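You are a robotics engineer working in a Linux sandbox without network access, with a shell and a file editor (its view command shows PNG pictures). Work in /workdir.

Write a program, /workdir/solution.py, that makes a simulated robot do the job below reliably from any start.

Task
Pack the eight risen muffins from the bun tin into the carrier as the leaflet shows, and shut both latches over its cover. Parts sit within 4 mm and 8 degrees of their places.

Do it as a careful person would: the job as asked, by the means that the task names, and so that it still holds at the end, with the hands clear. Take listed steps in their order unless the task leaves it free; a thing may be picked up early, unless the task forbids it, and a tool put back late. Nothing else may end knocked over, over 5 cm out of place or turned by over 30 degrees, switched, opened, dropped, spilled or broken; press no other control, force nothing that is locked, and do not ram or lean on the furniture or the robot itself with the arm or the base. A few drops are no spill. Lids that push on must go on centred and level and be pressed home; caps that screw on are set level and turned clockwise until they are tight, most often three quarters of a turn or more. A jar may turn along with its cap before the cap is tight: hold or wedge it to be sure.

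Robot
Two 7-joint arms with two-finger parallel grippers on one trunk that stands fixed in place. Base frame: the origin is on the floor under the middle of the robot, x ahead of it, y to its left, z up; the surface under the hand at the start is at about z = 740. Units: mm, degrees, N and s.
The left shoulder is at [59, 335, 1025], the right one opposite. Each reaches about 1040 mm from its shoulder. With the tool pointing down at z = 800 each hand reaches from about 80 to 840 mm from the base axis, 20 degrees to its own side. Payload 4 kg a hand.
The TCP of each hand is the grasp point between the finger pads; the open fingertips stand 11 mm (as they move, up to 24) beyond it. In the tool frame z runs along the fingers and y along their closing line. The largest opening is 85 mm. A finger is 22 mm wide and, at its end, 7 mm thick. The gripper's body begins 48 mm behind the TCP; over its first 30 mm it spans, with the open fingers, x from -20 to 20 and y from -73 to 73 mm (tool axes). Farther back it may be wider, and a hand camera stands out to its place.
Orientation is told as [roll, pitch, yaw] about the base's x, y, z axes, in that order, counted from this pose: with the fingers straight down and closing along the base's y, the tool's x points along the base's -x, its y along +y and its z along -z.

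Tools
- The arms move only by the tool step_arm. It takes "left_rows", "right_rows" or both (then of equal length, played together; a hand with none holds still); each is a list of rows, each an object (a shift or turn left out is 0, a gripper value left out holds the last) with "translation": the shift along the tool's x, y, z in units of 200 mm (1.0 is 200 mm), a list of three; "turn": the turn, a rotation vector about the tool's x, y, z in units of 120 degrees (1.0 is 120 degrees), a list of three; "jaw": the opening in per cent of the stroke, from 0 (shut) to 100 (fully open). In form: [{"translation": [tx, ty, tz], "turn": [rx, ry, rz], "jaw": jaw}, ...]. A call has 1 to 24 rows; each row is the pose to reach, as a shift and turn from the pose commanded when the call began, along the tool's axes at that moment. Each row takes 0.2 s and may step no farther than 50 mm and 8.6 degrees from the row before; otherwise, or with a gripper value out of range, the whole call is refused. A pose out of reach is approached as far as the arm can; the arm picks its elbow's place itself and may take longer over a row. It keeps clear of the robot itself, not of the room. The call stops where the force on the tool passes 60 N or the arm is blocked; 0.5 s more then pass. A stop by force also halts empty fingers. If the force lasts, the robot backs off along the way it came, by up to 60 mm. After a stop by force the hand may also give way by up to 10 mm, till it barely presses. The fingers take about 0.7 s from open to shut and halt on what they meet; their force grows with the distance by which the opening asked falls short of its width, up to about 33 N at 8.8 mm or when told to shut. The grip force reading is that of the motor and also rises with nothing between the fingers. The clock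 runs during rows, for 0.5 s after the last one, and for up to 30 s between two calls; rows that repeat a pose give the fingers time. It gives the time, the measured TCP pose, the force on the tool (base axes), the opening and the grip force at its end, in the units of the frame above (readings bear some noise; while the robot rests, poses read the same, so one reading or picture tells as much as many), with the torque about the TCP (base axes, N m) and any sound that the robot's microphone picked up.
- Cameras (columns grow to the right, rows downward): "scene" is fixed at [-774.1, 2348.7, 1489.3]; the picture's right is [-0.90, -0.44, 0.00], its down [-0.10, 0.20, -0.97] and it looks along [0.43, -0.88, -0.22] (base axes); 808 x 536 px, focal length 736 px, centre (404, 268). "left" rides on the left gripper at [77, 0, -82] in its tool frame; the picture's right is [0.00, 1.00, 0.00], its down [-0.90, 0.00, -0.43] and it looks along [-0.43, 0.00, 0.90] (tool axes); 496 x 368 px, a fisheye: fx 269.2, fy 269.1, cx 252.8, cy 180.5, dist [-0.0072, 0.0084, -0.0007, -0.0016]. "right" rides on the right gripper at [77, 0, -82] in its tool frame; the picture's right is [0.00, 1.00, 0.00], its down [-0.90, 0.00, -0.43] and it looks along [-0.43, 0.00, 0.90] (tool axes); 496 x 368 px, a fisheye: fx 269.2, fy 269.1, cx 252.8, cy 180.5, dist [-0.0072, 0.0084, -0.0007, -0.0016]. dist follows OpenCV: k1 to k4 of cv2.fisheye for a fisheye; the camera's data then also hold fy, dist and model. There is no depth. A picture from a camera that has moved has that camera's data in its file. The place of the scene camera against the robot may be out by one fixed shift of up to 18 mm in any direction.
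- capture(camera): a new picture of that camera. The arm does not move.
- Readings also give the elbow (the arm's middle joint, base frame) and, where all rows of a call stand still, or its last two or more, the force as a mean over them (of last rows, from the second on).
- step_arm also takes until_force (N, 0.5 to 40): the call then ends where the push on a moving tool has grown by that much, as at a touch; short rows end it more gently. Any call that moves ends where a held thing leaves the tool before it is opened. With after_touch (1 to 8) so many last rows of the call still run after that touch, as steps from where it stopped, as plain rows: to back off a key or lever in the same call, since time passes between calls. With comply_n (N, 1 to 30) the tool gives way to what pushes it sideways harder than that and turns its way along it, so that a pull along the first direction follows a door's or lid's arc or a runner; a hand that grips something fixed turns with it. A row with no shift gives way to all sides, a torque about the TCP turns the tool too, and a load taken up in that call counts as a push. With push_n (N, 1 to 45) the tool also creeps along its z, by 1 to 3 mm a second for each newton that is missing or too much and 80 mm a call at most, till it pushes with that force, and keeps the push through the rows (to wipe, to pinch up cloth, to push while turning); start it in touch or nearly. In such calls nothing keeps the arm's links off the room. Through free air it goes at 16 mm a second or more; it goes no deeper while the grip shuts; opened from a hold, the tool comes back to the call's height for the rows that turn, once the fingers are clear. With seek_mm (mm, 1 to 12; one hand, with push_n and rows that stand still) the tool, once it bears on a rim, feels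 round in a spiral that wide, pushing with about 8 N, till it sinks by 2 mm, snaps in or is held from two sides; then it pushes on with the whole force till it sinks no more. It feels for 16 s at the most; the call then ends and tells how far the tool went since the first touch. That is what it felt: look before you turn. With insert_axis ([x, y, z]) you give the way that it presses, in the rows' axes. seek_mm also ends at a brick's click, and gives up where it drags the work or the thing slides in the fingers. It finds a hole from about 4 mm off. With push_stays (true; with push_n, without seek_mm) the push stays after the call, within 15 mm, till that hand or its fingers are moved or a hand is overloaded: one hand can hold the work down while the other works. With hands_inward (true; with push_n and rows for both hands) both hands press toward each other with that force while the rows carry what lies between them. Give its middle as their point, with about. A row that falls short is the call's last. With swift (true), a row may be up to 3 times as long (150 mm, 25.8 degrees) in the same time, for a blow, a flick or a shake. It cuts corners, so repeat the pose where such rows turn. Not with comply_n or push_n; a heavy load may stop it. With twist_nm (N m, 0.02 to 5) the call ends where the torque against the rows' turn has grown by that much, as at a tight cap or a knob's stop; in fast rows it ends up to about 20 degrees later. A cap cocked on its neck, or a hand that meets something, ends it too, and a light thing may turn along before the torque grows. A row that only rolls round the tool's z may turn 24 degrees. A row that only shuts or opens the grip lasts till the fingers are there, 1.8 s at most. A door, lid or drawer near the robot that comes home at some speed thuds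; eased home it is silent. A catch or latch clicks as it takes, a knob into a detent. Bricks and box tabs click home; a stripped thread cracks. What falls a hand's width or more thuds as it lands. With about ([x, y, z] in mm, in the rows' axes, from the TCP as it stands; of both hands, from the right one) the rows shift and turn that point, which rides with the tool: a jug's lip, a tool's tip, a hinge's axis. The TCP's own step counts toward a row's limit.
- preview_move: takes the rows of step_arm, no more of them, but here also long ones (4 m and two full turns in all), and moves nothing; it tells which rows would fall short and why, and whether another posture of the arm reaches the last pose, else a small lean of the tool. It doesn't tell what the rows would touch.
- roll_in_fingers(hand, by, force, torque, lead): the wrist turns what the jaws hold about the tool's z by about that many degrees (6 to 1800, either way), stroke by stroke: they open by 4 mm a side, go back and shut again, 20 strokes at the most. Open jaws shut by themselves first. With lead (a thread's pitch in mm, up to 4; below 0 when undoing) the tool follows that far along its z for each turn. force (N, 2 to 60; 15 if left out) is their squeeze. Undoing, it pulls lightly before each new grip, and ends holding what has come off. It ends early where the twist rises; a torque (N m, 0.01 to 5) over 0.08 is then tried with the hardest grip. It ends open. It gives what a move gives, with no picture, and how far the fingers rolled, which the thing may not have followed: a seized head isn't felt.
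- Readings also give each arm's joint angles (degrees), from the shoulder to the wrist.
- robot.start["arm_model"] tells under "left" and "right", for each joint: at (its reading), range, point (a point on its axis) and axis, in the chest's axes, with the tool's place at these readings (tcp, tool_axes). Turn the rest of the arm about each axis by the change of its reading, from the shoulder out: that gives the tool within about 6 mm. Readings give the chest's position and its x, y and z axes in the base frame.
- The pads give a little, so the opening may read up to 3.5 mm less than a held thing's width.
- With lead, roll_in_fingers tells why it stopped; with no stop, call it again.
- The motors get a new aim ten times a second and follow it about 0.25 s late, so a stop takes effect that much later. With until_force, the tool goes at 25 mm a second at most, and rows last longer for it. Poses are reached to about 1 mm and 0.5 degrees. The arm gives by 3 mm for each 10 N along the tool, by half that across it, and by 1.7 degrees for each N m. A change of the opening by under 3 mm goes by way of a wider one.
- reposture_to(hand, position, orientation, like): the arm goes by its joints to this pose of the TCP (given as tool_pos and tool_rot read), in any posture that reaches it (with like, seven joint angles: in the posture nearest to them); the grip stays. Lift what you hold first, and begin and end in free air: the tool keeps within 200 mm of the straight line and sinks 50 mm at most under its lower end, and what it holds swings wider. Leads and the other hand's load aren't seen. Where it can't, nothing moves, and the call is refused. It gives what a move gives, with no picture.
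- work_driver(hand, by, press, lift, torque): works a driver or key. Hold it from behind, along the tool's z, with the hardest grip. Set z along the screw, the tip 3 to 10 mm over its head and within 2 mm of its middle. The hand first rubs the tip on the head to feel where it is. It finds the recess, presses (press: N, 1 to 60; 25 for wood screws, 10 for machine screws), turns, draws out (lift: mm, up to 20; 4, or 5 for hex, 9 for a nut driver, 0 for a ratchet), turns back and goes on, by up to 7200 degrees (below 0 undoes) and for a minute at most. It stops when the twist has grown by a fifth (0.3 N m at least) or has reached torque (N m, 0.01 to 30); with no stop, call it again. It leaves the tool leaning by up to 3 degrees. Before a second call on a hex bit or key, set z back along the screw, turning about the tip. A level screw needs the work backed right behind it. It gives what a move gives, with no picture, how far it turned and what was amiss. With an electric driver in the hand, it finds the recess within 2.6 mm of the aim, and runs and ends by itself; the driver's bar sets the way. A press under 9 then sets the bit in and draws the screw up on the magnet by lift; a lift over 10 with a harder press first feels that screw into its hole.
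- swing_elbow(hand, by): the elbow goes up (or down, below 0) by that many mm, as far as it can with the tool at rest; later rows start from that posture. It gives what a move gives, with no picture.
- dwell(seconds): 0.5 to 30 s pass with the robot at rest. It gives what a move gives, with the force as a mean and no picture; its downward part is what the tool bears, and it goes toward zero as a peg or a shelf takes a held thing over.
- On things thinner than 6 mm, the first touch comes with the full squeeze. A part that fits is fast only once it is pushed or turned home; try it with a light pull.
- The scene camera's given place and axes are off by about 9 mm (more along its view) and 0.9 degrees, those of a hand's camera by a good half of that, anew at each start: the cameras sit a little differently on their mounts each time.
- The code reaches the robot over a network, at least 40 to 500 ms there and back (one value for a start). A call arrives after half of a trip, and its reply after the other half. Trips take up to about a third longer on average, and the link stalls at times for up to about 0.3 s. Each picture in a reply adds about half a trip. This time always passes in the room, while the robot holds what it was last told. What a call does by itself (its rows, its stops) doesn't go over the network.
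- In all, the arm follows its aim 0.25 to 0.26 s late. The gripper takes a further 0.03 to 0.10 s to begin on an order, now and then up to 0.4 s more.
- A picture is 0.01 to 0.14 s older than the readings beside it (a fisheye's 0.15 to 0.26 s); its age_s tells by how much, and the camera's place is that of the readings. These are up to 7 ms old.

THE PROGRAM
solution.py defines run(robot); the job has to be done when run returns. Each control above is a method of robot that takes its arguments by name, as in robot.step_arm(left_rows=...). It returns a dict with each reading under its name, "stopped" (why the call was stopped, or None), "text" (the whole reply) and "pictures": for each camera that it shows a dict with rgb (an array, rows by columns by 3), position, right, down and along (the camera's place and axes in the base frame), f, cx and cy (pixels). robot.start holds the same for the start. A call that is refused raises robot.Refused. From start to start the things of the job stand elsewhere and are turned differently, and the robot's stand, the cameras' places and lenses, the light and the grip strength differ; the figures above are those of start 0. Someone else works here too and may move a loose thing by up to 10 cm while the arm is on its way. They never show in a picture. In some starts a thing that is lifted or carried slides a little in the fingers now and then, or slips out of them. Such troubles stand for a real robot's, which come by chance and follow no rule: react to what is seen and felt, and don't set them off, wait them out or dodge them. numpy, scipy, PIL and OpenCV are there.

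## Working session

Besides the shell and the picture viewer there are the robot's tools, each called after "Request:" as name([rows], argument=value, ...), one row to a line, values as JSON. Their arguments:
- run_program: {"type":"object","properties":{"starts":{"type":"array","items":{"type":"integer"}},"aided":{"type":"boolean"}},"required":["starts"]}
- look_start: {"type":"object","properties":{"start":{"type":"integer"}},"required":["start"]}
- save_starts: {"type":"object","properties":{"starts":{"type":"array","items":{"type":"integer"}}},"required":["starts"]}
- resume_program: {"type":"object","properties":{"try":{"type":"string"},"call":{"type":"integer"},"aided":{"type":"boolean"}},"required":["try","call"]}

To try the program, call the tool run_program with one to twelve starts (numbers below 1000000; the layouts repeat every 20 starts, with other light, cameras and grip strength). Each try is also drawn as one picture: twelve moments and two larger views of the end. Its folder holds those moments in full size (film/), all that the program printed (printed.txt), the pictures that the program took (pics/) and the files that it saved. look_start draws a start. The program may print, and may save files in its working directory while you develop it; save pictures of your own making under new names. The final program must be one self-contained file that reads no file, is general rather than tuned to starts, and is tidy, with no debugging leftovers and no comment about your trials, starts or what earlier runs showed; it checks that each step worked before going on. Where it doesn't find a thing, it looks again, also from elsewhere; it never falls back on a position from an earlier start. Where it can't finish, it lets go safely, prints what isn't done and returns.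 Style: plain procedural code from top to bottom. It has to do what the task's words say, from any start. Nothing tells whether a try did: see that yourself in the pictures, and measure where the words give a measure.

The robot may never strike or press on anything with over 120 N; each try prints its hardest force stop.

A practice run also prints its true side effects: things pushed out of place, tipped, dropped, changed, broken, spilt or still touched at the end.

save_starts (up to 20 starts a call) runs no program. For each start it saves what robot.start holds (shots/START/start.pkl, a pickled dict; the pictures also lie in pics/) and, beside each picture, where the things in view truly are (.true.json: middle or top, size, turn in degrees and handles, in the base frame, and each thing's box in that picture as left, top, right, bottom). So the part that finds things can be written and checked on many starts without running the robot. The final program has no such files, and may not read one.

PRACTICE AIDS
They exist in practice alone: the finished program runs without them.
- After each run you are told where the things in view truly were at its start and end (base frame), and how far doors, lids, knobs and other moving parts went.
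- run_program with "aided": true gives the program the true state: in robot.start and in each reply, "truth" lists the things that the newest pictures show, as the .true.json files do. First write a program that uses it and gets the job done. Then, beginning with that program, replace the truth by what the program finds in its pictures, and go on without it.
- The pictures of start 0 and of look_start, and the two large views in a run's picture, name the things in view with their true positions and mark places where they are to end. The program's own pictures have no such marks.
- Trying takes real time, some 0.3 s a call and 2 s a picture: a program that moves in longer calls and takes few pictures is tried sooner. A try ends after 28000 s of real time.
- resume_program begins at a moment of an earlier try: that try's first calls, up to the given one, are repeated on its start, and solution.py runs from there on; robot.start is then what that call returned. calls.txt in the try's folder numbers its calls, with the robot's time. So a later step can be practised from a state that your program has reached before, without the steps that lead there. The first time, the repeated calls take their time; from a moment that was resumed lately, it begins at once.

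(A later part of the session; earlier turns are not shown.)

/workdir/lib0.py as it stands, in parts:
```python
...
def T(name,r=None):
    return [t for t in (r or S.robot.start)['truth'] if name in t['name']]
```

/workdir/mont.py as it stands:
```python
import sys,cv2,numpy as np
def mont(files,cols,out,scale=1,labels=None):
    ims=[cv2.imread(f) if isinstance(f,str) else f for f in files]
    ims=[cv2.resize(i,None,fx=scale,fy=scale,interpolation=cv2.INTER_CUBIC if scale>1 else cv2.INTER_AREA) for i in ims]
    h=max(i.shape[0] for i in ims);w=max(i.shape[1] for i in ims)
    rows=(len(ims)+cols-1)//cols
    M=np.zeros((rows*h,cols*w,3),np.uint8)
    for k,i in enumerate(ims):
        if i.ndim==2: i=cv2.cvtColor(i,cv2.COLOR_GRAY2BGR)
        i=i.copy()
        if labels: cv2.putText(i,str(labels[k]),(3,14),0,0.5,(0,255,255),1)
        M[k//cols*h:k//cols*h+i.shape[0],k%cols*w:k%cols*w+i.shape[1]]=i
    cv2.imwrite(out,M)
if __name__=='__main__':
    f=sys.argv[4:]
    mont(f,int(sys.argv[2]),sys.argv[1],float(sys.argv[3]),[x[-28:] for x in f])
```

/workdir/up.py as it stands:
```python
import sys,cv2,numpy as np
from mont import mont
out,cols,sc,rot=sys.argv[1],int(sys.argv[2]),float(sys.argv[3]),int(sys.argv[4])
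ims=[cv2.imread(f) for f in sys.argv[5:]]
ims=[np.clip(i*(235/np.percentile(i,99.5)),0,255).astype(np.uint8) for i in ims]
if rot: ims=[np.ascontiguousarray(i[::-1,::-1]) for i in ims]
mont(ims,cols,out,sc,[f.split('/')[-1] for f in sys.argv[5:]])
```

Request:
run_program(starts=[0], aided=true)

```text
start 0: the program ran to its end; ended at 122 s after 85 calls; force stops 0; side effects: none; picture: runs/005_start0/film.png
truly, at the start (base frame, mm): carrier base middle [439.0, -152.0, 751.0], turned 81.0 degrees; flat deck middle [280.0, -431.0, 756.0], turned -91.0 degrees; legged deck middle [479.0, -392.0, 779.0], turned -86.0 degrees; small red muffin middle [297.0, 115.0, 759.0], turned -35.0 degrees; small yellow muffin middle [247.0, 286.0, 756.0], turned 131.0 degrees; small red muffin middle [271.0, -271.0, 756.0], turned 150.0 degrees; small yellow muffin middle [443.0, 115.0, 759.0], turned 106.0 degrees; small green muffin middle [604.0, 178.0, 756.0], turned -168.0 degrees; small pink muffin middle [277.0, -62.0, 756.0], turned -160.0 degrees; small green muffin middle [527.0, 59.0, 756.0], turned -77.0 degrees; small pink muffin middle [455.0, 277.0, 756.0], turned 122.0 degrees; carrier cover middle [421.0, -671.0, 801.0], turned 131.0 degrees; sunken muffin middle [370.0, 115.0, 755.0], turned 12.0 degrees; bun tin middle [370.0, 115.0, 748.0], turned -90.0 degrees; carrier left latch middle [421.0, -265.0, 755.0], turned to 65.0 degrees (shut 0.0, open 65.0); carrier leaflet middle [705.0, -110.0, 873.0], turned -95.0 degrees
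truly, at the end (base frame, mm): carrier base middle [439.0, -152.0, 751.0], turned 81.0 degrees; flat deck middle [280.0, -431.0, 756.0], turned -91.0 degrees; legged deck middle [479.0, -392.0, 779.0], turned -86.0 degrees; small red muffin middle [297.0, 115.0, 759.0], turned -35.0 degrees; small yellow muffin middle [247.0, 286.0, 756.0], turned 131.0 degrees; small red muffin middle [271.0, -271.0, 756.0], turned 150.0 degrees; small yellow muffin middle [443.0, 115.0, 759.0], turned 106.0 degrees; small green muffin middle [604.0, 178.0, 756.0], turned -168.0 degrees; small pink muffin middle [277.0, -62.0, 756.0], turned -160.0 degrees; small green muffin middle [527.0, 59.0, 756.0], turned -77.0 degrees; small pink muffin middle [455.0, 277.0, 756.0], turned 122.0 degrees; carrier cover middle [421.0, -671.0, 801.0], turned 131.0 degrees; sunken muffin middle [370.0, 115.0, 755.0], turned 12.0 degrees; folded blue t-shirt middle [542.0, 521.0, 771.0], turned -89.0 degrees; bun tin middle [370.0, 115.0, 748.0], turned -90.0 degrees; folded navy t-shirt middle [545.0, 525.0, 750.0], turned -91.0 degrees
truly, parts that move: carrier left latch turns from 0 (shut) to 65 (open) degrees: 65 at the start, 65 to 65 on the way, 65 at the end; carrier right latch turns from 0 (shut) to 65 (open) degrees: 65 at the start, 65 to 65 on the way, 65 at the end
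.7 at [404.5, -235.1, 949.7] [-0.2, 1.7, -39.6] err [-0.8  0.6 -0. ] F [0.5, 0.1, 0.2] [0.01, 0.01, -0.01] gap 85.2 0.0 j7 60.0 
r goto 96.2 at [398.7, -248.6, 949.1] [0.1, 0.2, -9.7] err [-1.3  1.4 -0.9] F [-0.4, 0.4, 0.5] [0.03, -0.01, -0.03] gap 85.2 0.1 j7 86.9 
r goto 97.4 at [434.3, -267.7, 902.2] [0.1, 0.5, -9.0] err [ 1.  -0.7 -3.2] F [-0.4, -0.3, -1.1] [-0.01, 0.0, 0.01] gap 85.2 0.0 j7 92.8 
r goto 99.3 at [433.0, -266.5, 805.4] [0.1, 0.3, -9.1] err [-0.3  0.5 -0.1] F [-0.2, -0.6, 0.9] [0.0, 0.01, 0.0] gap 85.2 0.0 j7 88.8 
r goto 101.0 at [434.5, -267.4, 906.7] [0.1, 0.2, -9.1] err [ 1.2 -0.4  1.2] F [-0.3, 0.1, 0.1] [0.0, 0.0, -0.01] gap 85.2 0.0 j7 92.7 
r goto 103.5 at [390.2, -260.3, 906.9] [-0.2, -33.6, -8.8] err [16.4 -2.8  1.6] F [0.0, -0.2, -0.1] [0.01, 0.0, 0.02] gap 85.2 0.1 j7 53.5 ['right hand out of reach, approached as far as the arm can: row 5 (row 5: joint 4 at its en']
  RESYNC
r goto 104.4 at [390.3, -260.1, 906.0] [-0.2, -33.6, -8.8] err [ 16.5  -2.6 100.7] F [-0.4, -0.5, 0.1] [0.01, -0.01, 0.0] gap 85.2 0.2 j7 53.2 ['right hand out of reach, approached as far as the arm can: row 1 (row 1: joint 4 at its en']
  RESYNC
r goto 106.1 at [389.8, -257.5, 1007.6] [0.0, -33.5, -8.8] err [-0.5  2.6  1.6] F [0.3, -0.4, -0.7] [-0.05, 0.0, 0.02] gap 85.2 0.0 j7 79.9 
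r goto 107.2 at [368.6, -311.6, 982.6] [0.3, -38.7, -9.2] err [20.6 59.7 29.2] F [-0.5, -0.2, -0.8] [-0.02, -0.01, 0.01] gap 85.2 0.1 j7 71.4 ['right hand out of reach, approached as far as the arm can: row 2 (row 2: joint 4 at its en']
  RESYNC
r goto 108.1 at [368.8, -312.3, 981.7] [0.1, -38.6, -9.1] err [ 20.8  59.  128.3] F [0.3, -0.5, 1.1] [-0.02, 0.03, -0.01] gap 85.2 0.0 j7 71.4 ['right hand out of reach, approached as far as the arm can: row 1 (row 1: joint 4 at its en']
  RESYNC
r goto 109.8 at [369.4, -309.4, 1082.6] [0.2, -38.5, -9.1] err [0.6 2.9 0.9] F [0.8, 0.0, -0.3] [-0.03, 0.03, -0.05] gap 85.2 0.1 j7 89.0 
r goto 112.9 at [400.0, -496.5, 999.7] [-0.2, 0.0, -60.0] err [ 0.   3.5 -0.3] F [0.0, 0.2, 0.1] [-0.07, -0.01, -0.01] gap 85.2 0.1 j7 91.2 
r goto 115.1 at [409.8, -651.6, 954.7] [-0.2, -0.2, -59.9] err [-0.2  0.4 -1. ] F [-1.2, 0.9, -0.6] [-0.01, 0.0, 0.02] gap 85.2 0.1 j7 111.8 
r goto 118.6 at [434.9, -653.0, 957.2] [0.1, -0.3, -130.0] err [-0.2  1.2  1.5] F [-0.2, 0.2, -0.2] [0.03, 0.01, -0.01] gap 85.2 0.0 j7 48.7 
r goto 122.0 at [440.8, -677.0, 957.4] [0.1, 0.2, 159.8] err [-0.8  1.5  1.7] F [0.3, 0.0, 0.1] [0.0, 0.0, 0.01] gap 85.2 0.1 j7 -10.8
```

```bash
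cd /workdir; cat runs/005*/printed.txt | sed 's/ F .* j7/ j7/' | cut -c1-200; python3 up.py v/a.png 4 1 1 $(ls runs/005*/pics/*_right.png | tail -n +2)
```

```text
l goto 1.6 at [450.8, 302.9, 1050.3] [-0.1, -0.1, 30.1] err [0.8 2.9 0.3] j7 138.9 
r goto 4.2 at [448.3, -200.0, 951.8] [0.2, 0.0, -60.0] err [-1.7  0.   1.8] j7 80.9 
r goto 5.1 at [449.3, -200.8, 929.6] [0.0, 0.1, -60.0] err [-0.7 -0.8 -0.4] j7 79.7 
r goto 6.0 at [449.0, -200.3, 927.8] [0.0, 0.1, -60.0] err [-1.  -0.3 -0.2] j7 79.5 
r goto 7.0 at [449.7, -199.9, 925.7] [0.0, 0.1, -60.0] err [-0.3  0.1 -0.3] j7 79.4 
r goto 8.0 at [449.7, -200.3, 924.8] [0.0, 0.1, -60.0] err [-0.3 -0.3  0.8] j7 79.3 
r goto 8.9 at [449.8, -200.3, 924.8] [0.0, 0.1, -60.0] err [-0.2 -0.3  0.8] j7 79.3 
r goto 9.8 at [449.4, -201.5, 951.2] [0.1, 0.0, -59.9] err [-0.6 -1.5  1.2] j7 81.3 
r goto 10.8 at [449.3, -200.2, 930.0] [0.0, 0.1, -60.0] err [-0.7 -0.2  0. ] j7 79.7 
r goto 11.7 at [449.4, -200.2, 927.6] [0.0, 0.1, -60.0] err [-0.6 -0.2 -0.4] j7 79.6 
r goto 12.6 at [450.2, -199.7, 925.3] [0.0, 0.1, -60.0] err [ 0.2  0.3 -0.7] j7 79.4 
r goto 13.5 at [450.1, -199.7, 923.6] [0.0, 0.1, -60.0] err [ 0.1  0.3 -0.4] j7 79.3 
r goto 14.4 at [450.2, -199.8, 923.8] [0.0, 0.1, -60.0] err [ 0.2  0.2 -0.2] j7 79.3 
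r goto 15.4 at [451.1, -200.2, 947.8] [0.1, 0.1, -60.0] err [ 1.1 -0.2 -2.2] j7 81.0 
r goto 16.3 at [449.6, -199.8, 928.5] [0.0, 0.1, -59.9] err [-0.4  0.2 -1.5] j7 79.7 
r goto 17.2 at [449.8, -199.7, 927.1] [0.0, 0.1, -60.0] err [-0.2  0.3 -0.9] j7 79.6 
r goto 18.1 at [448.9, -200.1, 924.8] [0.0, 0.1, -60.0] err [-1.1 -0.1 -1.2] j7 79.4 
r goto 19.1 at [448.4, -199.0, 922.5] [0.0, 0.1, -60.0] err [-1.6  1.  -1.5] j7 79.1 
r goto 20.2 at [448.5, -199.1, 922.7] [0.0, 0.1, -60.0] err [-1.5  0.9 -1.3] j7 79.1 
r goto 21.1 at [449.7, -199.9, 951.1] [0.1, 0.0, -60.0] err [-0.3  0.1  1.1] j7 81.2 
r goto 22.2 at [449.7, -198.9, 930.0] [0.0, 0.1, -59.9] err [-0.3  1.1  0. ] j7 79.7 
r goto 23.1 at [449.7, -198.9, 927.8] [0.0, 0.1, -59.9] err [-0.3  1.1 -0.2] j7 79.6 
r goto 24.1 at [449.2, -199.0, 925.7] [0.0, 0.1, -60.0] err [-0.8  1.  -0.3] j7 79.5 
r goto 25.0 at [450.0, -200.1, 923.9] [0.0, 0.1, -60.0] err [ 0.  -0.1 -0.1] j7 79.5 
r goto 25.9 at [450.0, -200.0, 924.0] [0.0, 0.1, -60.0] err [0. 0. 0.] j7 79.5 
r goto 26.9 at [449.8, -199.5, 949.9] [0.1, 0.0, -60.0] err [-0.2  0.5 -0.1] j7 81.1 
r goto 27.8 at [450.1, -200.0, 949.7] [0.0, 0.1, -60.0] err [-0.2  0.  -0.3] j7 81.2 
r goto 28.7 at [450.1, -199.9, 949.7] [0.0, 0.1, -60.0] err [-0.5  0.1 -0.3] j7 81.2 
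r goto 29.6 at [450.1, -199.9, 949.7] [0.0, 0.1, -60.0] err [-0.8  0.1 -0.3] j7 81.2 
r goto 30.6 at [450.9, -200.0, 949.4] [0.0, 0.1, -60.0] err [-0.3  0.  -0.6] j7 81.3 
r goto 31.5 at [451.1, -200.6, 949.9] [0.0, 0.1, -60.0] err [-0.4 -0.6 -0.1] j7 81.4 
r goto 32.4 at [451.0, -200.6, 949.7] [0.0, 0.1, -60.0] err [-0.2 -0.6 -0.3] j7 81.4 
r goto 33.4 at [451.1, -200.6, 949.8] [0.0, 0.1, -60.0] err [ 0.2 -0.6 -0.2] j7 81.4 
r goto 34.3 at [450.8, -199.8, 950.0] [0.0, 0.1, -60.0] err [0.2 0.2 0. ] j7 81.2 
r goto 35.2 at [449.7, -200.2, 949.8] [0.0, 0.1, -60.0] err [-0.6 -0.2 -0.2] j7 81.3 
r goto 36.1 at [449.0, -201.0, 949.9] [0.0, 0.1, -60.0] err [-1.  -1.  -0.1] j7 81.4 
r goto 39.1 at [288.3, -429.7, 839.0] [0.1, 10.3, -9.8] err [-2.5  3.2 -0. ] j7 149.4 
r goto 42.5 at [281.4, -442.0, 838.9] [-0.2, 10.0, -80.1] err [-0.5 -0.2 -0.1] j7 113.3 
r goto 46.0 at [269.4, -436.6, 839.1] [-0.1, 10.0, -149.9] err [-1.1 -0.1  0.1] j7 71.5 
r goto 51.0 at [271.8, -434.8, 839.9] [-0.3, 9.8, -165.7] err [  0.2 -10.8   0.9] j7 -29.3 ['right hand out of reach, approached as far as the arm can: row 3 (row 3: joint 4 at its en']
  RESYNC
r goto 52.5 at [272.4, -433.7, 919.0] [-0.1, 9.9, -165.6] err [ 0.6  1.1 -0.9] j7 -15.2 
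r goto 57.9 at [491.5, -391.8, 867.6] [0.1, 10.2, -9.8] err [-0.9  2.6 -1.8] j7 123.0 
r goto 61.4 at [481.2, -404.8, 868.5] [0.0, 10.1, -79.7] err [-0.2  0.6 -0.9] j7 61.3 
r goto 64.8 at [466.5, -398.5, 869.4] [-0.2, 10.1, -149.9] err [-0.7  0.3  0. ] j7 -10.9 
r goto 68.3 at [468.9, -382.1, 868.5] [-0.1, 9.9, 140.2] err [ 0.3  1.2 -0.9] j7 -82.9 
r goto 69.8 at [466.7, -383.6, 946.8] [-0.2, 10.0, 140.1] err [-1.9 -0.3 -2.6] j7 -72.5 
r goto 75.3 at [445.0, -177.6, 875.7] [0.0, 10.2, -33.1] err [ 0.2  0.5 -1.3] j7 72.4 
r goto 77.2 at [440.8, -150.2, 866.8] [-0.2, 10.0, -10.1] err [-1.1  2.3 -1.1] j7 90.4 
r goto 80.7 at [439.3, -154.4, 867.5] [-0.3, 9.9, -79.8] err [-0.2  0.5 -0.4] j7 24.1 
r goto 84.1 at [434.6, -153.2, 868.0] [-0.3, 9.8, -149.7] err [-1.9  0.3  0.1] j7 -50.1 
r goto 87.6 at [436.2, -149.5, 867.3] [-0.1, 9.8, 140.3] err [-0.6  0.6 -0.6] j7 -114.3 
r goto 89.1 at [434.7, -149.2, 944.9] [-0.2, 9.9, 140.3] err [-2.1  0.9 -3. ] j7 -105.4 
r goto 94.7 at [404.5, -235.1, 949.7] [-0.2, 1.7, -39.6] err [-0.8  0.6 -0. ] j7 60.0 
r goto 96.2 at [398.7, -248.6, 949.1] [0.1, 0.2, -9.7] err [-1.3  1.4 -0.9] j7 86.9 
r goto 97.4 at [434.3, -267.7, 902.2] [0.1, 0.5, -9.0] err [ 1.  -0.7 -3.2] j7 92.8 
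r goto 99.3 at [433.0, -266.5, 805.4] [0.1, 0.3, -9.1] err [-0.3  0.5 -0.1] j7 88.8 
r goto 101.0 at [434.5, -267.4, 906.7] [0.1, 0.2, -9.1] err [ 1.2 -0.4  1.2] j7 92.7 
r goto 103.5 at [390.2, -260.3, 906.9] [-0.2, -33.6, -8.8] err [16.4 -2.8  1.6] j7 53.5 ['right hand out of reach, approached as far as the arm can: row 5 (row 5: joint 4 at its en']
  RESYNC
r goto 104.4 at [390.3, -260.1, 906.0] [-0.2, -33.6, -8.8] err [ 16.5  -2.6 100.7] j7 53.2 ['right hand out of reach, approached as far as the arm can: row 1 (row 1: joint 4 at its en']
  RESYNC
r goto 106.1 at [389.8, -257.5, 1007.6] [0.0, -33.5, -8.8] err [-0.5  2.6  1.6] j7 79.9 
r goto 107.2 at [368.6, -311.6, 982.6] [0.3, -38.7, -9.2] err [20.6 59.7 29.2] j7 71.4 ['right hand out of reach, approached as far as the arm can: row 2 (row 2: joint 4 at its en']
  RESYNC
r goto 108.1 at [368.8, -312.3, 981.7] [0.1, -38.6, -9.1] err [ 20.8  59.  128.3] j7 71.4 ['right hand out of reach, approached as far as the arm can: row 1 (row 1: joint 4 at its en']
  RESYNC
r goto 109.8 at [369.4, -309.4, 1082.6] [0.2, -38.5, -9.1] err [0.6 2.9 0.9] j7 89.0 
r goto 112.9 at [400.0, -496.5, 999.7] [-0.2, 0.0, -60.0] err [ 0.   3.5 -0.3] j7 91.2 
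r goto 115.1 at [409.8, -651.6, 954.7] [-0.2, -0.2, -59.9] err [-0.2  0.4 -1. ] j7 111.8 
r goto 118.6 at [434.9, -653.0, 957.2] [0.1, -0.3, -130.0] err [-0.2  1.2  1.5] j7 48.7 
r goto 122.0 at [440.8, -677.0, 957.4] [0.1, 0.2, 159.8] err [-0.8  1.5  1.7] j7 -10.8 
```

View /workdir/v/a.png

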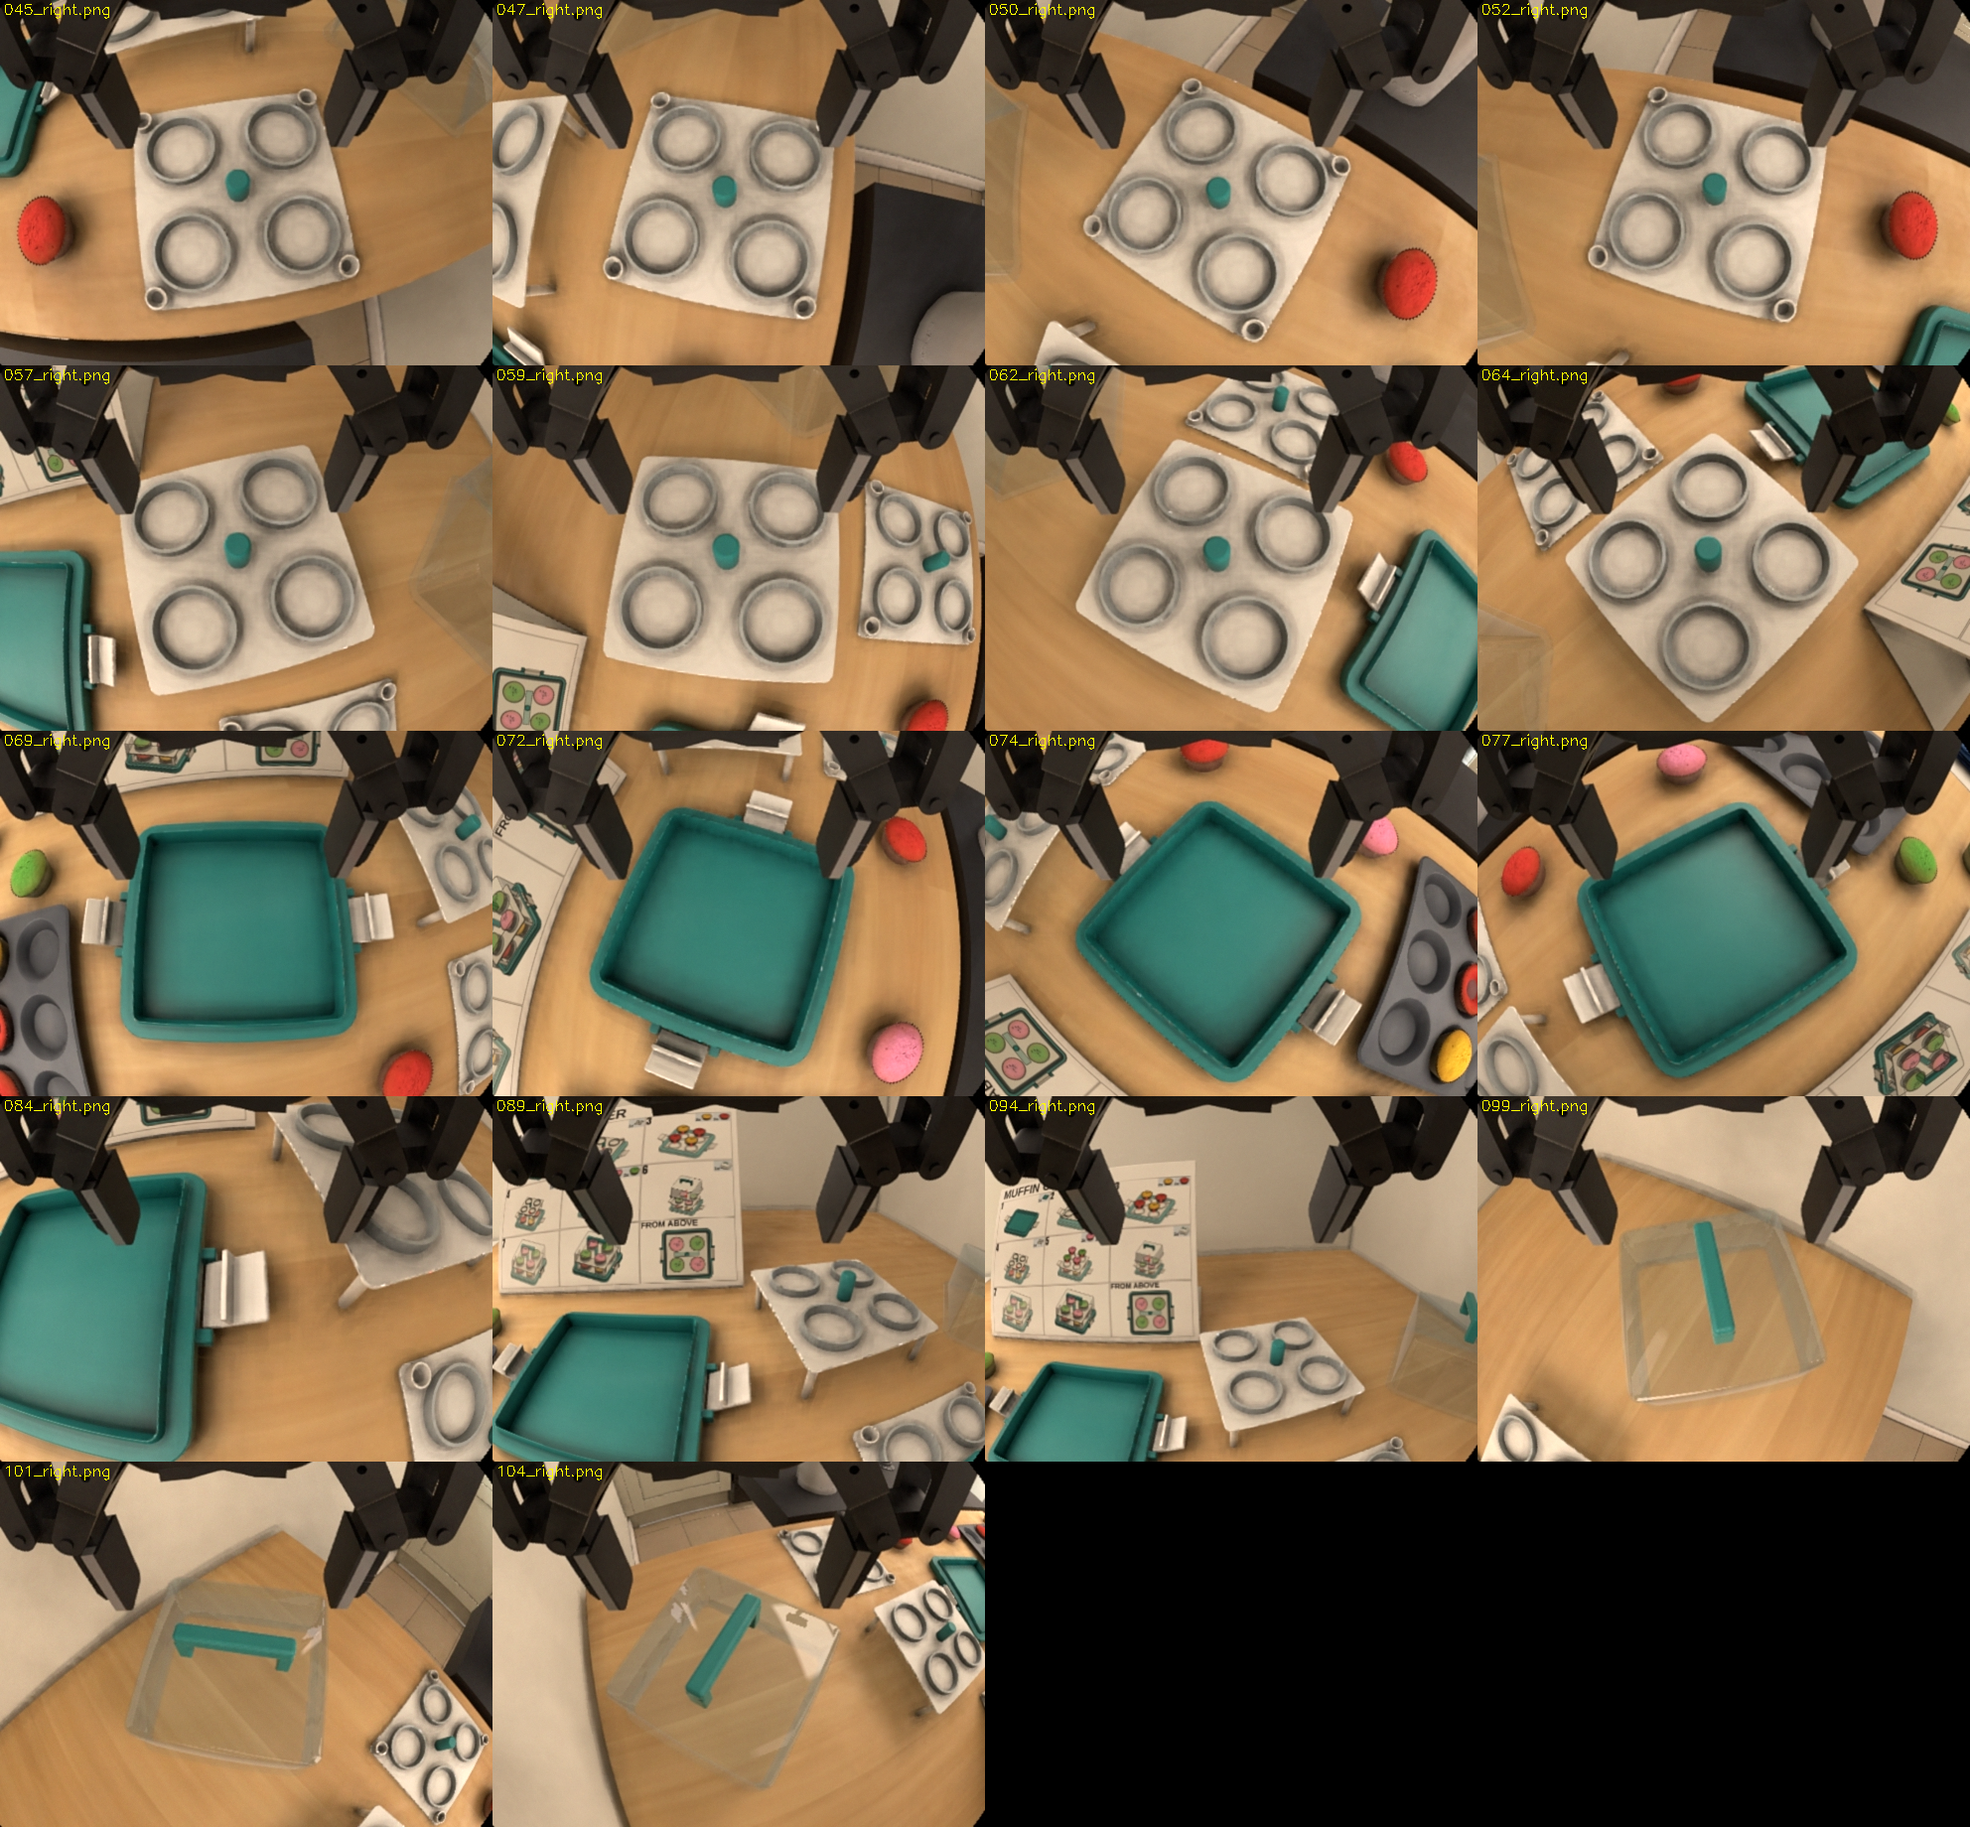

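```bash
cd /workdir; cat > vis0.py <<'E'
import numpy as np, cv2, pickle
from scipy.spatial.transform import Rotation as Rot
from scipy.optimize import least_squares
def frame(pic,c):
    R=np.array([pic['right'],pic['down'],pic['along']]); u,_,vt=np.linalg.svd(R); R=u@vt
    return np.array(pic['position'])+R.T@c[:3], Rot.from_rotvec(c[3:6],degrees=True).as_matrix()@R
def proj(pic,c,P):
    C,R=frame(pic,c); Q=(np.asarray(P,float)-C)@R.T
    r=np.hypot(Q[...,0],Q[...,1])+1e-9; t=np.arctan2(r,Q[...,2]); k=pic['dist']; t2=t*t
    s=t*(1+t2*(k[0]+t2*(k[1]+t2*(k[2]+t2*k[3]))))/r
    return np.stack([pic['cx']+pic['f']*s*Q[...,0],pic['cy']+pic['fy']*s*Q[...,1]],-1)
def rays(pic,c,uv):
    C,R=frame(pic,c); uv=np.asarray(uv,float)
    x=(uv[...,0]-pic['cx'])/pic['f']; y=(uv[...,1]-pic['cy'])/pic['fy']; d=np.hypot(x,y)+1e-9; t=d.copy(); k=pic['dist']
    for _ in range(6):
        t2=t*t; t=d/(1+t2*(k[0]+t2*(k[1]+t2*(k[2]+t2*k[3]))))
    return C,np.stack([np.sin(t)*x/d,np.sin(t)*y/d,np.cos(t)],-1)@R
def onplane(pic,c,uv,z):
    C,D=rays(pic,c,uv); return C+D*((z-C[2])/D[...,2])[...,None]
def ortho(pic,c,ctr,yaw,z,half,res,img=None):
    g=np.arange(-half,half+1e-6,res); u,v=np.meshgrid(g,-g); a=np.radians(yaw)
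    P=np.stack([ctr[0]+u*np.cos(a)-v*np.sin(a),ctr[1]+u*np.sin(a)+v*np.cos(a),np.full(u.shape,z,float)],-1)
    m=proj(pic,c,P).astype(np.float32)
    return cv2.remap(pic['rgb'] if img is None else img,m[...,0],m[...,1],cv2.INTER_CUBIC)
E
cat > ba.py <<'E'
from vis0 import *
import sys,itertools
sh=pickle.load(open(sys.argv[1],'rb'))
for f in sys.argv[2:]: sh+=pickle.load(open(f,'rb'))
sift=cv2.SIFT_create(contrastThreshold=0.012)
F=[]
for s in sh:
    g=cv2.cvtColor(s['pic']['rgb'],cv2.COLOR_RGB2GRAY)
    m=np.full(g.shape,255,np.uint8); m[215:,:175]=0; m[215:,350:]=0; m[345:]=0
    k,d=sift.detectAndCompute(g,m); F.append((np.array([p.pt for p in k])-0.25,d,np.array([p.size for p in k])))
def epi(c,a,b,ua,ub):
    Ca,Da=rays(sh[a]['pic'],c,ua); Cb,Db=rays(sh[b]['pic'],c,ub); t=Cb-Ca
    na=np.cross(t,Da); nb=np.cross(t,Db)
    return 269*np.sum(na*Db,1)/np.sqrt((na**2).sum(1)+(nb**2).sum(1))
M=[];c=np.zeros(6)
bf=cv2.BFMatcher()
for a,b in itertools.combinations(range(len(sh)),2):
    mm=[m for m,n in bf.knnMatch(F[a][1],F[b][1],2) if m.distance<0.75*n.distance and F[a][2][m.queryIdx]<8]
    if len(mm)<5: continue
    ua=F[a][0][[m.queryIdx for m in mm]]; ub=F[b][0][[m.trainIdx for m in mm]]
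    ok=np.abs(epi(c,a,b,ua,ub))<10
    if ok.sum()>4 and np.linalg.norm(sh[a]['pic']['position']-sh[b]['pic']['position'])>40: M.append((a,b,ua[ok],ub[ok]))
print(len(M),sum(len(m[2]) for m in M))
f=lambda c:np.concatenate([epi(c,*m) for m in M])
for fs in [2,1,0.4]:
    r=least_squares(f,c,loss='cauchy',f_scale=fs); c=r.x
    print(c.round(2),np.median(np.abs(r.fun)),np.sqrt(np.diag(np.linalg.inv(r.jac.T@r.jac))).round(2)*0.4)
for m in M: 
    e=epi(c,*m)
    if len(e)>40: print(m[0],m[1],len(e),np.median(e).round(2),np.median(np.abs(e)).round(2))
E
python3 ba.py runs/005*/shots.pkl; python3 -c "
import pickle,numpy as np
np.set_printoptions(suppress=True,precision=4)
for s in pickle.load(open('runs/005_start0/shots.pkl','rb'))[:6]:
    p,R=s['pose'];c=s['pic'];print(R.T@(c['position']-p),R.T@c['right'],R.T@c['along'],c['age_s'])"
```

```text
48 731
[-2.6   4.59  3.45  0.3   0.39 -0.2 ] 0.46924608835060716 [0.072 0.152 0.184 0.028 0.016 0.02 ]
[-3.36  4.85  3.36  0.29  0.26 -0.23] 0.4428591304245888 [0.112 0.168 0.196 0.028 0.02  0.024]
[-3.91  4.88  3.33  0.3   0.16 -0.23] 0.4130448571472815 [0.156 0.208 0.244 0.036 0.028 0.032]
9 11 44 0.02 0.15
13 14 144 -0.07 0.16
[ 76.9174   0.18   -82.6792] [ 0.0005  1.     -0.0024] [-0.4322  0.0024  0.9018] 0.213
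[ 77.2825   0.5455 -82.5363] [ 0.0011  1.0001 -0.0007] [-0.4288  0.001   0.9034] 0.211
[ 77.324    0.0903 -82.5269] [0.0005 1.0001 0.001 ] [-0.4278 -0.0006  0.9038] 0.195
[ 77.5866   0.1937 -82.703 ] [0.0018 1.     0.0015] [-0.4289 -0.0006  0.9034] 0.191
[ 76.967    0.1461 -82.7785] [ 0.001   1.     -0.0015] [-0.4316  0.0018  0.9021] 0.207
[ 77.287    0.4241 -82.5253] [ 0.0012  1.     -0.0023] [-0.4293  0.0026  0.9031] 0.194
```

```bash
cd /workdir; cat > t1.py <<'E'
from vis0 import *
from mont import mont
sh=pickle.load(open('runs/005_start0/shots.pkl','rb'))
c=np.array([-3,4.8,3.4,.3,.3,-.22])
def grid(im,half,res):
    im=im[...,::-1].copy()
    for t in range(-int(half//10)*10,int(half)+1,10):
        k=int(round((t+half)/res)); L=14 if t%50==0 else 7
        cv2.line(im,(k,0),(k,L),(255,0,0),1);cv2.line(im,(0,k),(L,k),(255,0,0),1)
    return im
ims=[grid(ortho(sh[1]['pic'],c,(280,-431),-1,744,90,.28),90,.28),grid(ortho(sh[7]['pic'],c,(479,-392),4,790,90,.28),90,.28)]
a=sh[12]['pic']['rgb'][::-1,::-1,::-1][100:261,160:321]
ims.append(cv2.resize(a,None,fx=4,fy=4,interpolation=cv2.INTER_CUBIC))
for k,y0,x0 in [(13,160,250),(9,260,110),(10,225,290)]:
    a=sh[k]['pic']['rgb'][::-1,::-1,::-1][y0:y0+161,x0:x0+161] if k==13 else sh[k]['pic']['rgb'][::-1,::-1,::-1][y0:y0+107,x0:x0+107]
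    ims.append(cv2.resize(a,None,fx=4 if k==13 else 6,fy=4 if k==13 else 6,interpolation=cv2.INTER_CUBIC))
mont(ims,3,'v/a.png')
E
python3 t1.py
```

```text
(no output)
```

View /workdir/v/a.png

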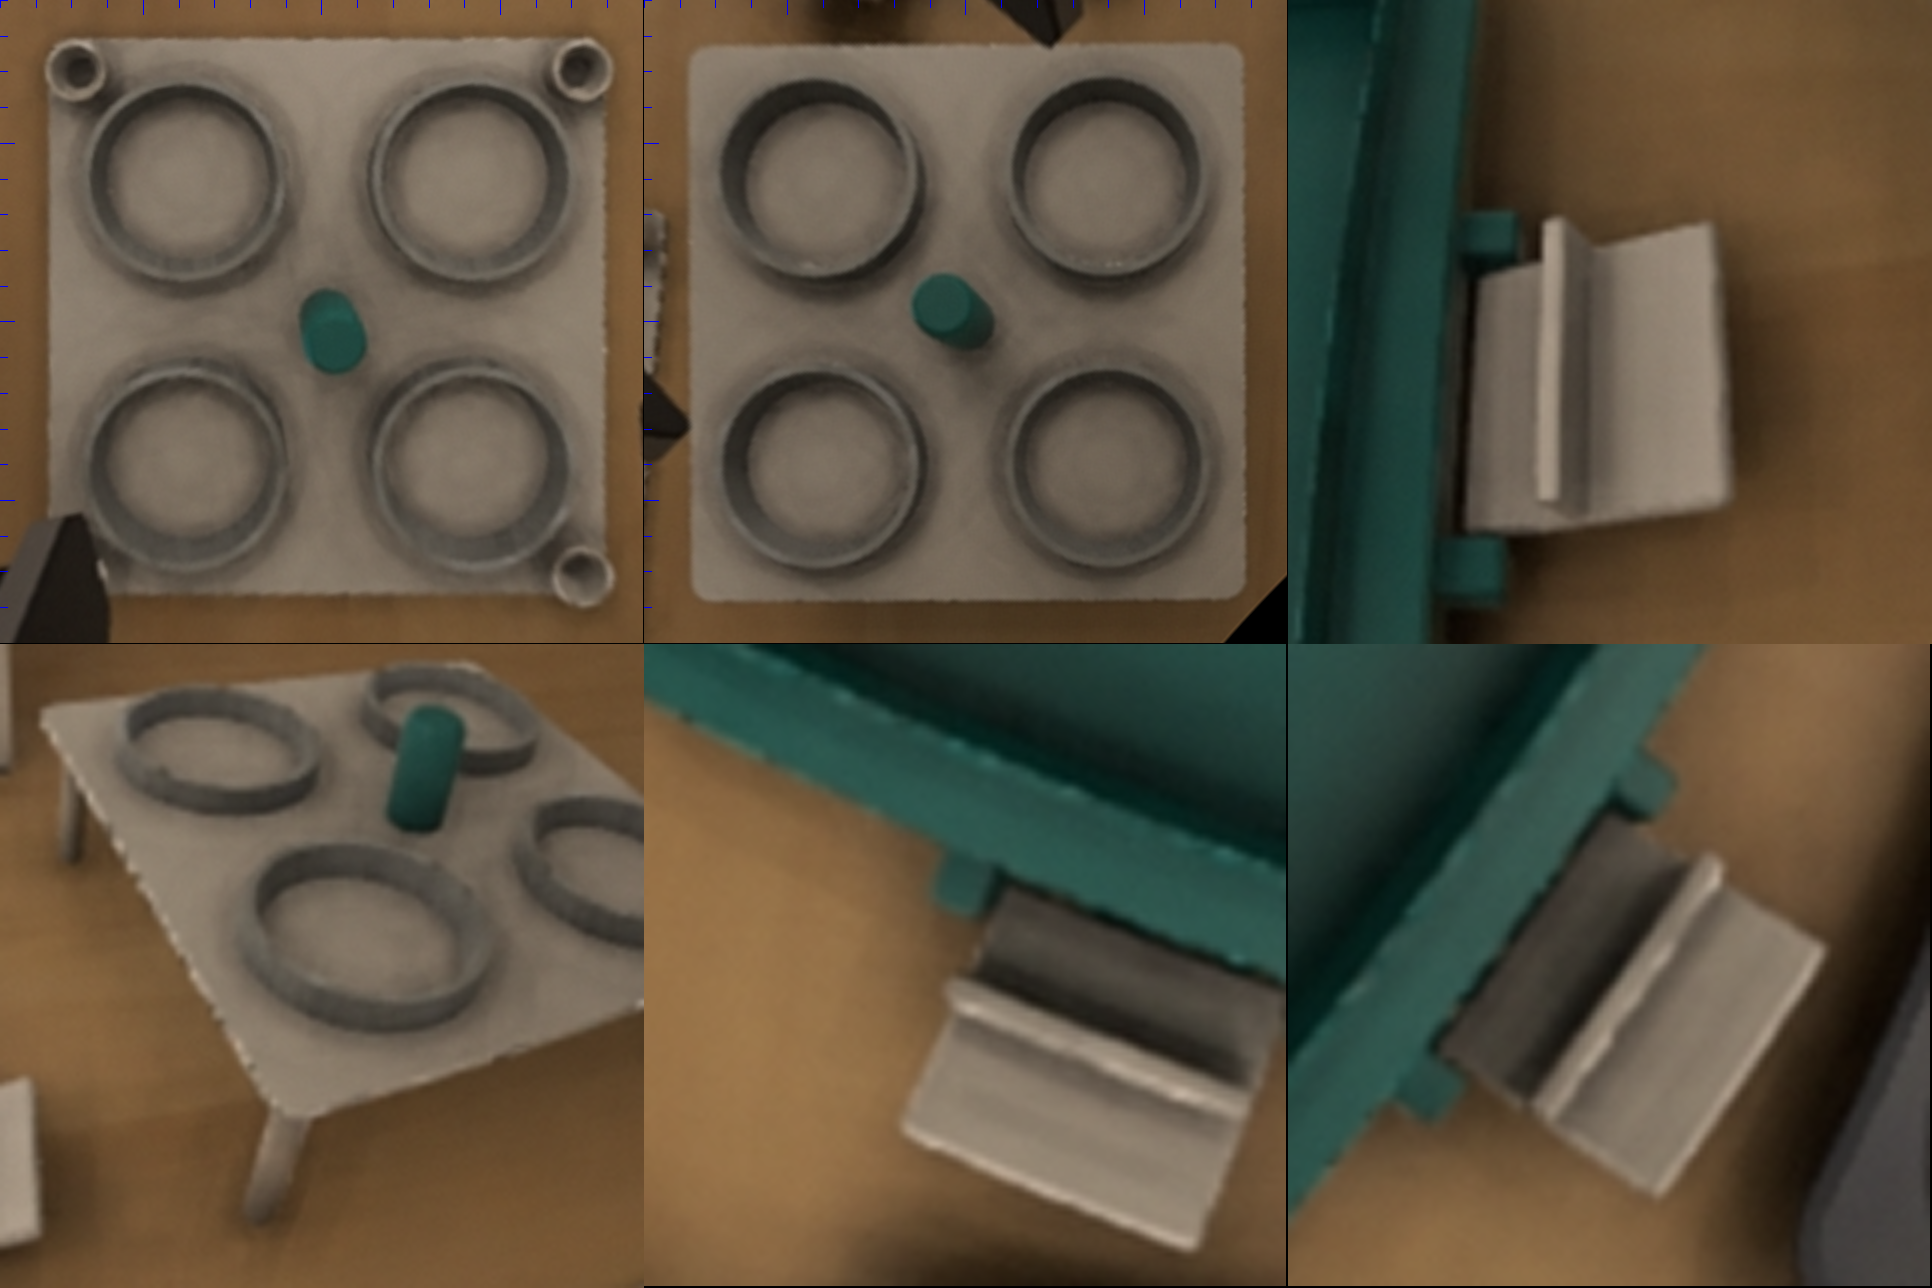

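```bash
cd /workdir; cat >> vis0.py <<'E'
def rrect(hx,hy,r,z,n=5):
    o=[]
    for k,(sx,sy) in enumerate([(1,1),(-1,1),(-1,-1),(1,-1)]):
        a=np.radians(90*k+np.linspace(0,90,n)); o.append(np.c_[sx*(hx-r)+r*np.cos(a),sy*(hy-r)+r*np.sin(a),np.full(n,z)])
    return np.vstack(o)
def circ(r,z,x=0,y=0,n=24):
    a=np.arange(n)*2*np.pi/n; return np.c_[x+r*np.cos(a),y+r*np.sin(a),np.full(n,z)]
def place(V,q):
    return V@Rot.from_euler('z',q[3],degrees=True).as_matrix().T+q[:3]
def silh(C,W,gap=3):
    D=W-C; a=D.mean(0); a/=np.linalg.norm(a); e1=np.cross(a,[0.3,0.9,0.1]); e1/=np.linalg.norm(e1); e2=np.cross(a,e1)
    g=np.c_[D@e1,D@e2]/(D@a)[:,None]
    i=cv2.convexHull((g*1000).astype(np.float32),returnPoints=False).ravel(); j=np.roll(i,-1)
    L=np.linalg.norm(W[i]-W[j],axis=1); cum=np.r_[0,np.cumsum(L)]; s=np.arange(gap/2,cum[-1],gap); k=np.searchsorted(cum,s)-1
    return i[k],j[k],((s-cum[k])/L[k])[:,None]
def measure(pic,c,W,chan,reach,inside):
    i,j,t=silh(frame(pic,c)[0],W); P=W[i]*(1-t)+W[j]*t
    u=proj(pic,c,P); T=proj(pic,c,P+0.01*(W[j]-W[i]))-u; T/=np.linalg.norm(T,axis=1)[:,None]+1e-9
    N=np.c_[T[:,1],-T[:,0]]; N*=np.sign(np.sum(N*(u-proj(pic,c,W.mean(0))),1))[:,None]
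    s=np.arange(-reach-3,reach+3.1,0.5); m=(u[:,None]+N[:,None]*s[None,:,None]).astype(np.float32)
    pr=sum(cv2.remap(pic['rgb'].astype(np.float32),m[...,0]+np.float32(k*T[:,:1]),m[...,1]+np.float32(k*T[:,1:]),cv2.INTER_CUBIC) for k in(-1,0,1))/3
    v=pr@np.array(chan,float); g=v[:,:-2]-v[:,2:]; g=cv2.GaussianBlur(g,(5,1),1.0)
    ok=inside(pr[:,:-10])&~inside(pr[:,10:]); sc=np.where(ok,g[:,4:-4],-1)
    k=sc.argmax(1)+4; r=np.arange(len(k)); a,b,d=g[r,k-1],g[r,k],g[r,k+1]
    off=s[k+1]+0.25*(a-d)/np.minimum(a-2*b+d,-1e-6)
    e=u+N*off[:,None]
    fing=(e[:,1]>212)&((e[:,0]<180)|(e[:,0]>345))
    good=(sc.max(1)>3)&(b>=a)&(b>=d)&(e[:,0]>6)&(e[:,0]<490)&(e[:,1]>6)&(e[:,1]<340)&~fing
    return i[good],j[good],t[good],e[good],N[good]
teal=lambda p:(p[...,1]>1.25*p[...,0])&(p[...,2]>1.1*p[...,0])
white=lambda p:(p[...,2]>0.68*p[...,0])&(p[...,1]<1.1*p[...,0])&(p[...,0]>60)
E
cat > t2.py <<'E'
from vis0 import *
from mont import mont
sh=pickle.load(open('runs/005_start0/shots.pkl','rb'))
G=dict(c0=-3,c1=4.8,c2=3.4,c3=.3,c4=.3,c5=-.22,fx=280,fy=-431,fa=-1,lx=479,ly=-392,la=4,bx=439,by=-152,ba=81,hx=421,hy=-671,ha=131,
 fh=78,fz=3,lh=78,lz=50,lt=2.5,kr=8,fk=32,lk=78,bh=95,br=14,bz=10,wh=84,wz=23,hl=50,hw=7,hz=122,ht=10)
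def models(g):
    f=[g['fx'],g['fy'],740,g['fa']];l=[g['lx'],g['ly'],740,g['la']];b=[g['bx'],g['by'],740,g['ba']];h=[g['hx'],g['hy'],740,g['ha']]
    return dict(flat=(place(np.vstack([rrect(g['fh'],g['fh'],6,z) for z in(0,g['fz'])]),f),[0,0,1],white,range(0,8)),
     leg=(place(np.vstack([rrect(g['lh'],g['lh'],6,z) for z in(g['lz']-g['lt'],g['lz'])]),l),[0,0,1],white,[4,5,6,7,8,13,14,16,17]),
     fk=(place(np.vstack([circ(g['kr'],z) for z in(g['fz'],g['fk'])]),f),[-1,0,0],teal,[0,1,2,3,5,6,7,16,17]),
     lk=(place(np.vstack([circ(g['kr'],z) for z in(g['lz'],g['lk'])]),l),[-1,0,0],teal,[4,5,6,7,8,13,14,17]),
     base=(place(np.vstack([rrect(g['bh'],g['bh'],g['br'],z) for z in(0,g['bz'])]+[rrect(g['wh'],g['wh'],5,g['wz'])]),b),[-1,0,0],teal,[4,6,7,8,9,10,11,12,13,14]),
     hand=(place(np.vstack([rrect(g['hl'],g['hw'],1,z) for z in(g['hz']-g['ht'],g['hz'])]),h),[-1,0,0],teal,[15,16,17]))
keys=[k for k in G if k not in('wz',)]
for reach in[7,5,3,2,2]:
    c=np.array([G['c%d'%k] for k in range(6)]); obs=[]
    for n,(W,ch,ins,views) in models(G).items():
        for v in views: obs.append((n,v,measure(sh[v]['pic'],c,W,ch,reach,ins)))
    def f(x):
        g=dict(G,**dict(zip(keys,x))); c=np.array([g['c%d'%k] for k in range(6)]); M=models(g)
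        return np.concatenate([np.sum((proj(sh[v]['pic'],c,M[n][0][i]*(1-t)+M[n][0][j]*t)-e)*N,1) for n,v,(i,j,t,e,N) in obs]+[(x-x0)*0.01])
    x0=np.array([G[k] for k in keys],float)
    r=least_squares(f,x0,loss='cauchy',f_scale=reach/6,max_nfev=12); G.update(zip(keys,r.x))
    print(np.median(np.abs(r.fun)),len(r.fun))
print({k:round(float(v),2) for k,v in G.items()})
ims={};k=0
for n,v,(i,j,t,e,N) in obs:
    res=r.fun[k:k+len(i)];k+=len(i)
    im=ims.setdefault(v,cv2.convertScaleAbs(sh[v]['pic']['rgb'][...,::-1].copy(),alpha=1.4))
    for p,q in zip(e,res): cv2.circle(im,tuple(np.round(p).astype(int)),1,(0,255,0) if abs(q)<0.5 else (0,0,255) if q>0 else (255,0,0),-1)
mont([ims[k] for k in (1,5,7,8,9,10,12,13,14,15,16,17)],4,'v/a.png')
E
python3 t2.py
```

```text
0.24749690677515912 4337
0.22588514553525832 4310
0.2068266435913331 4266
0.1945777302465499 4214
0.19292970026853284 4220
{'c0': -3.9, 'c1': 5.16, 'c2': 4.11, 'c3': 0.25, 'c4': 0.18, 'c5': -0.19, 'fx': 280.9, 'fy': -429.98, 'fa': -0.86, 'lx': 479.5, 'ly': -391.67, 'la': 4.32, 'bx': 439.61, 'by': -151.14, 'ba': 80.87, 'hx': 421.38, 'hy': -671.06, 'ha': 130.83, 'fh': 77.42, 'fz': 4.25, 'lh': 77.45, 'lz': 50.34, 'lt': 1.97, 'kr': 7.69, 'fk': 31.17, 'lk': 77.75, 'bh': 94.77, 'br': 20.42, 'bz': 15.7, 'wh': 86.34, 'wz': 23.0, 'hl': 47.22, 'hw': 7.39, 'hz': 119.67, 'ht': 8.73}
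```

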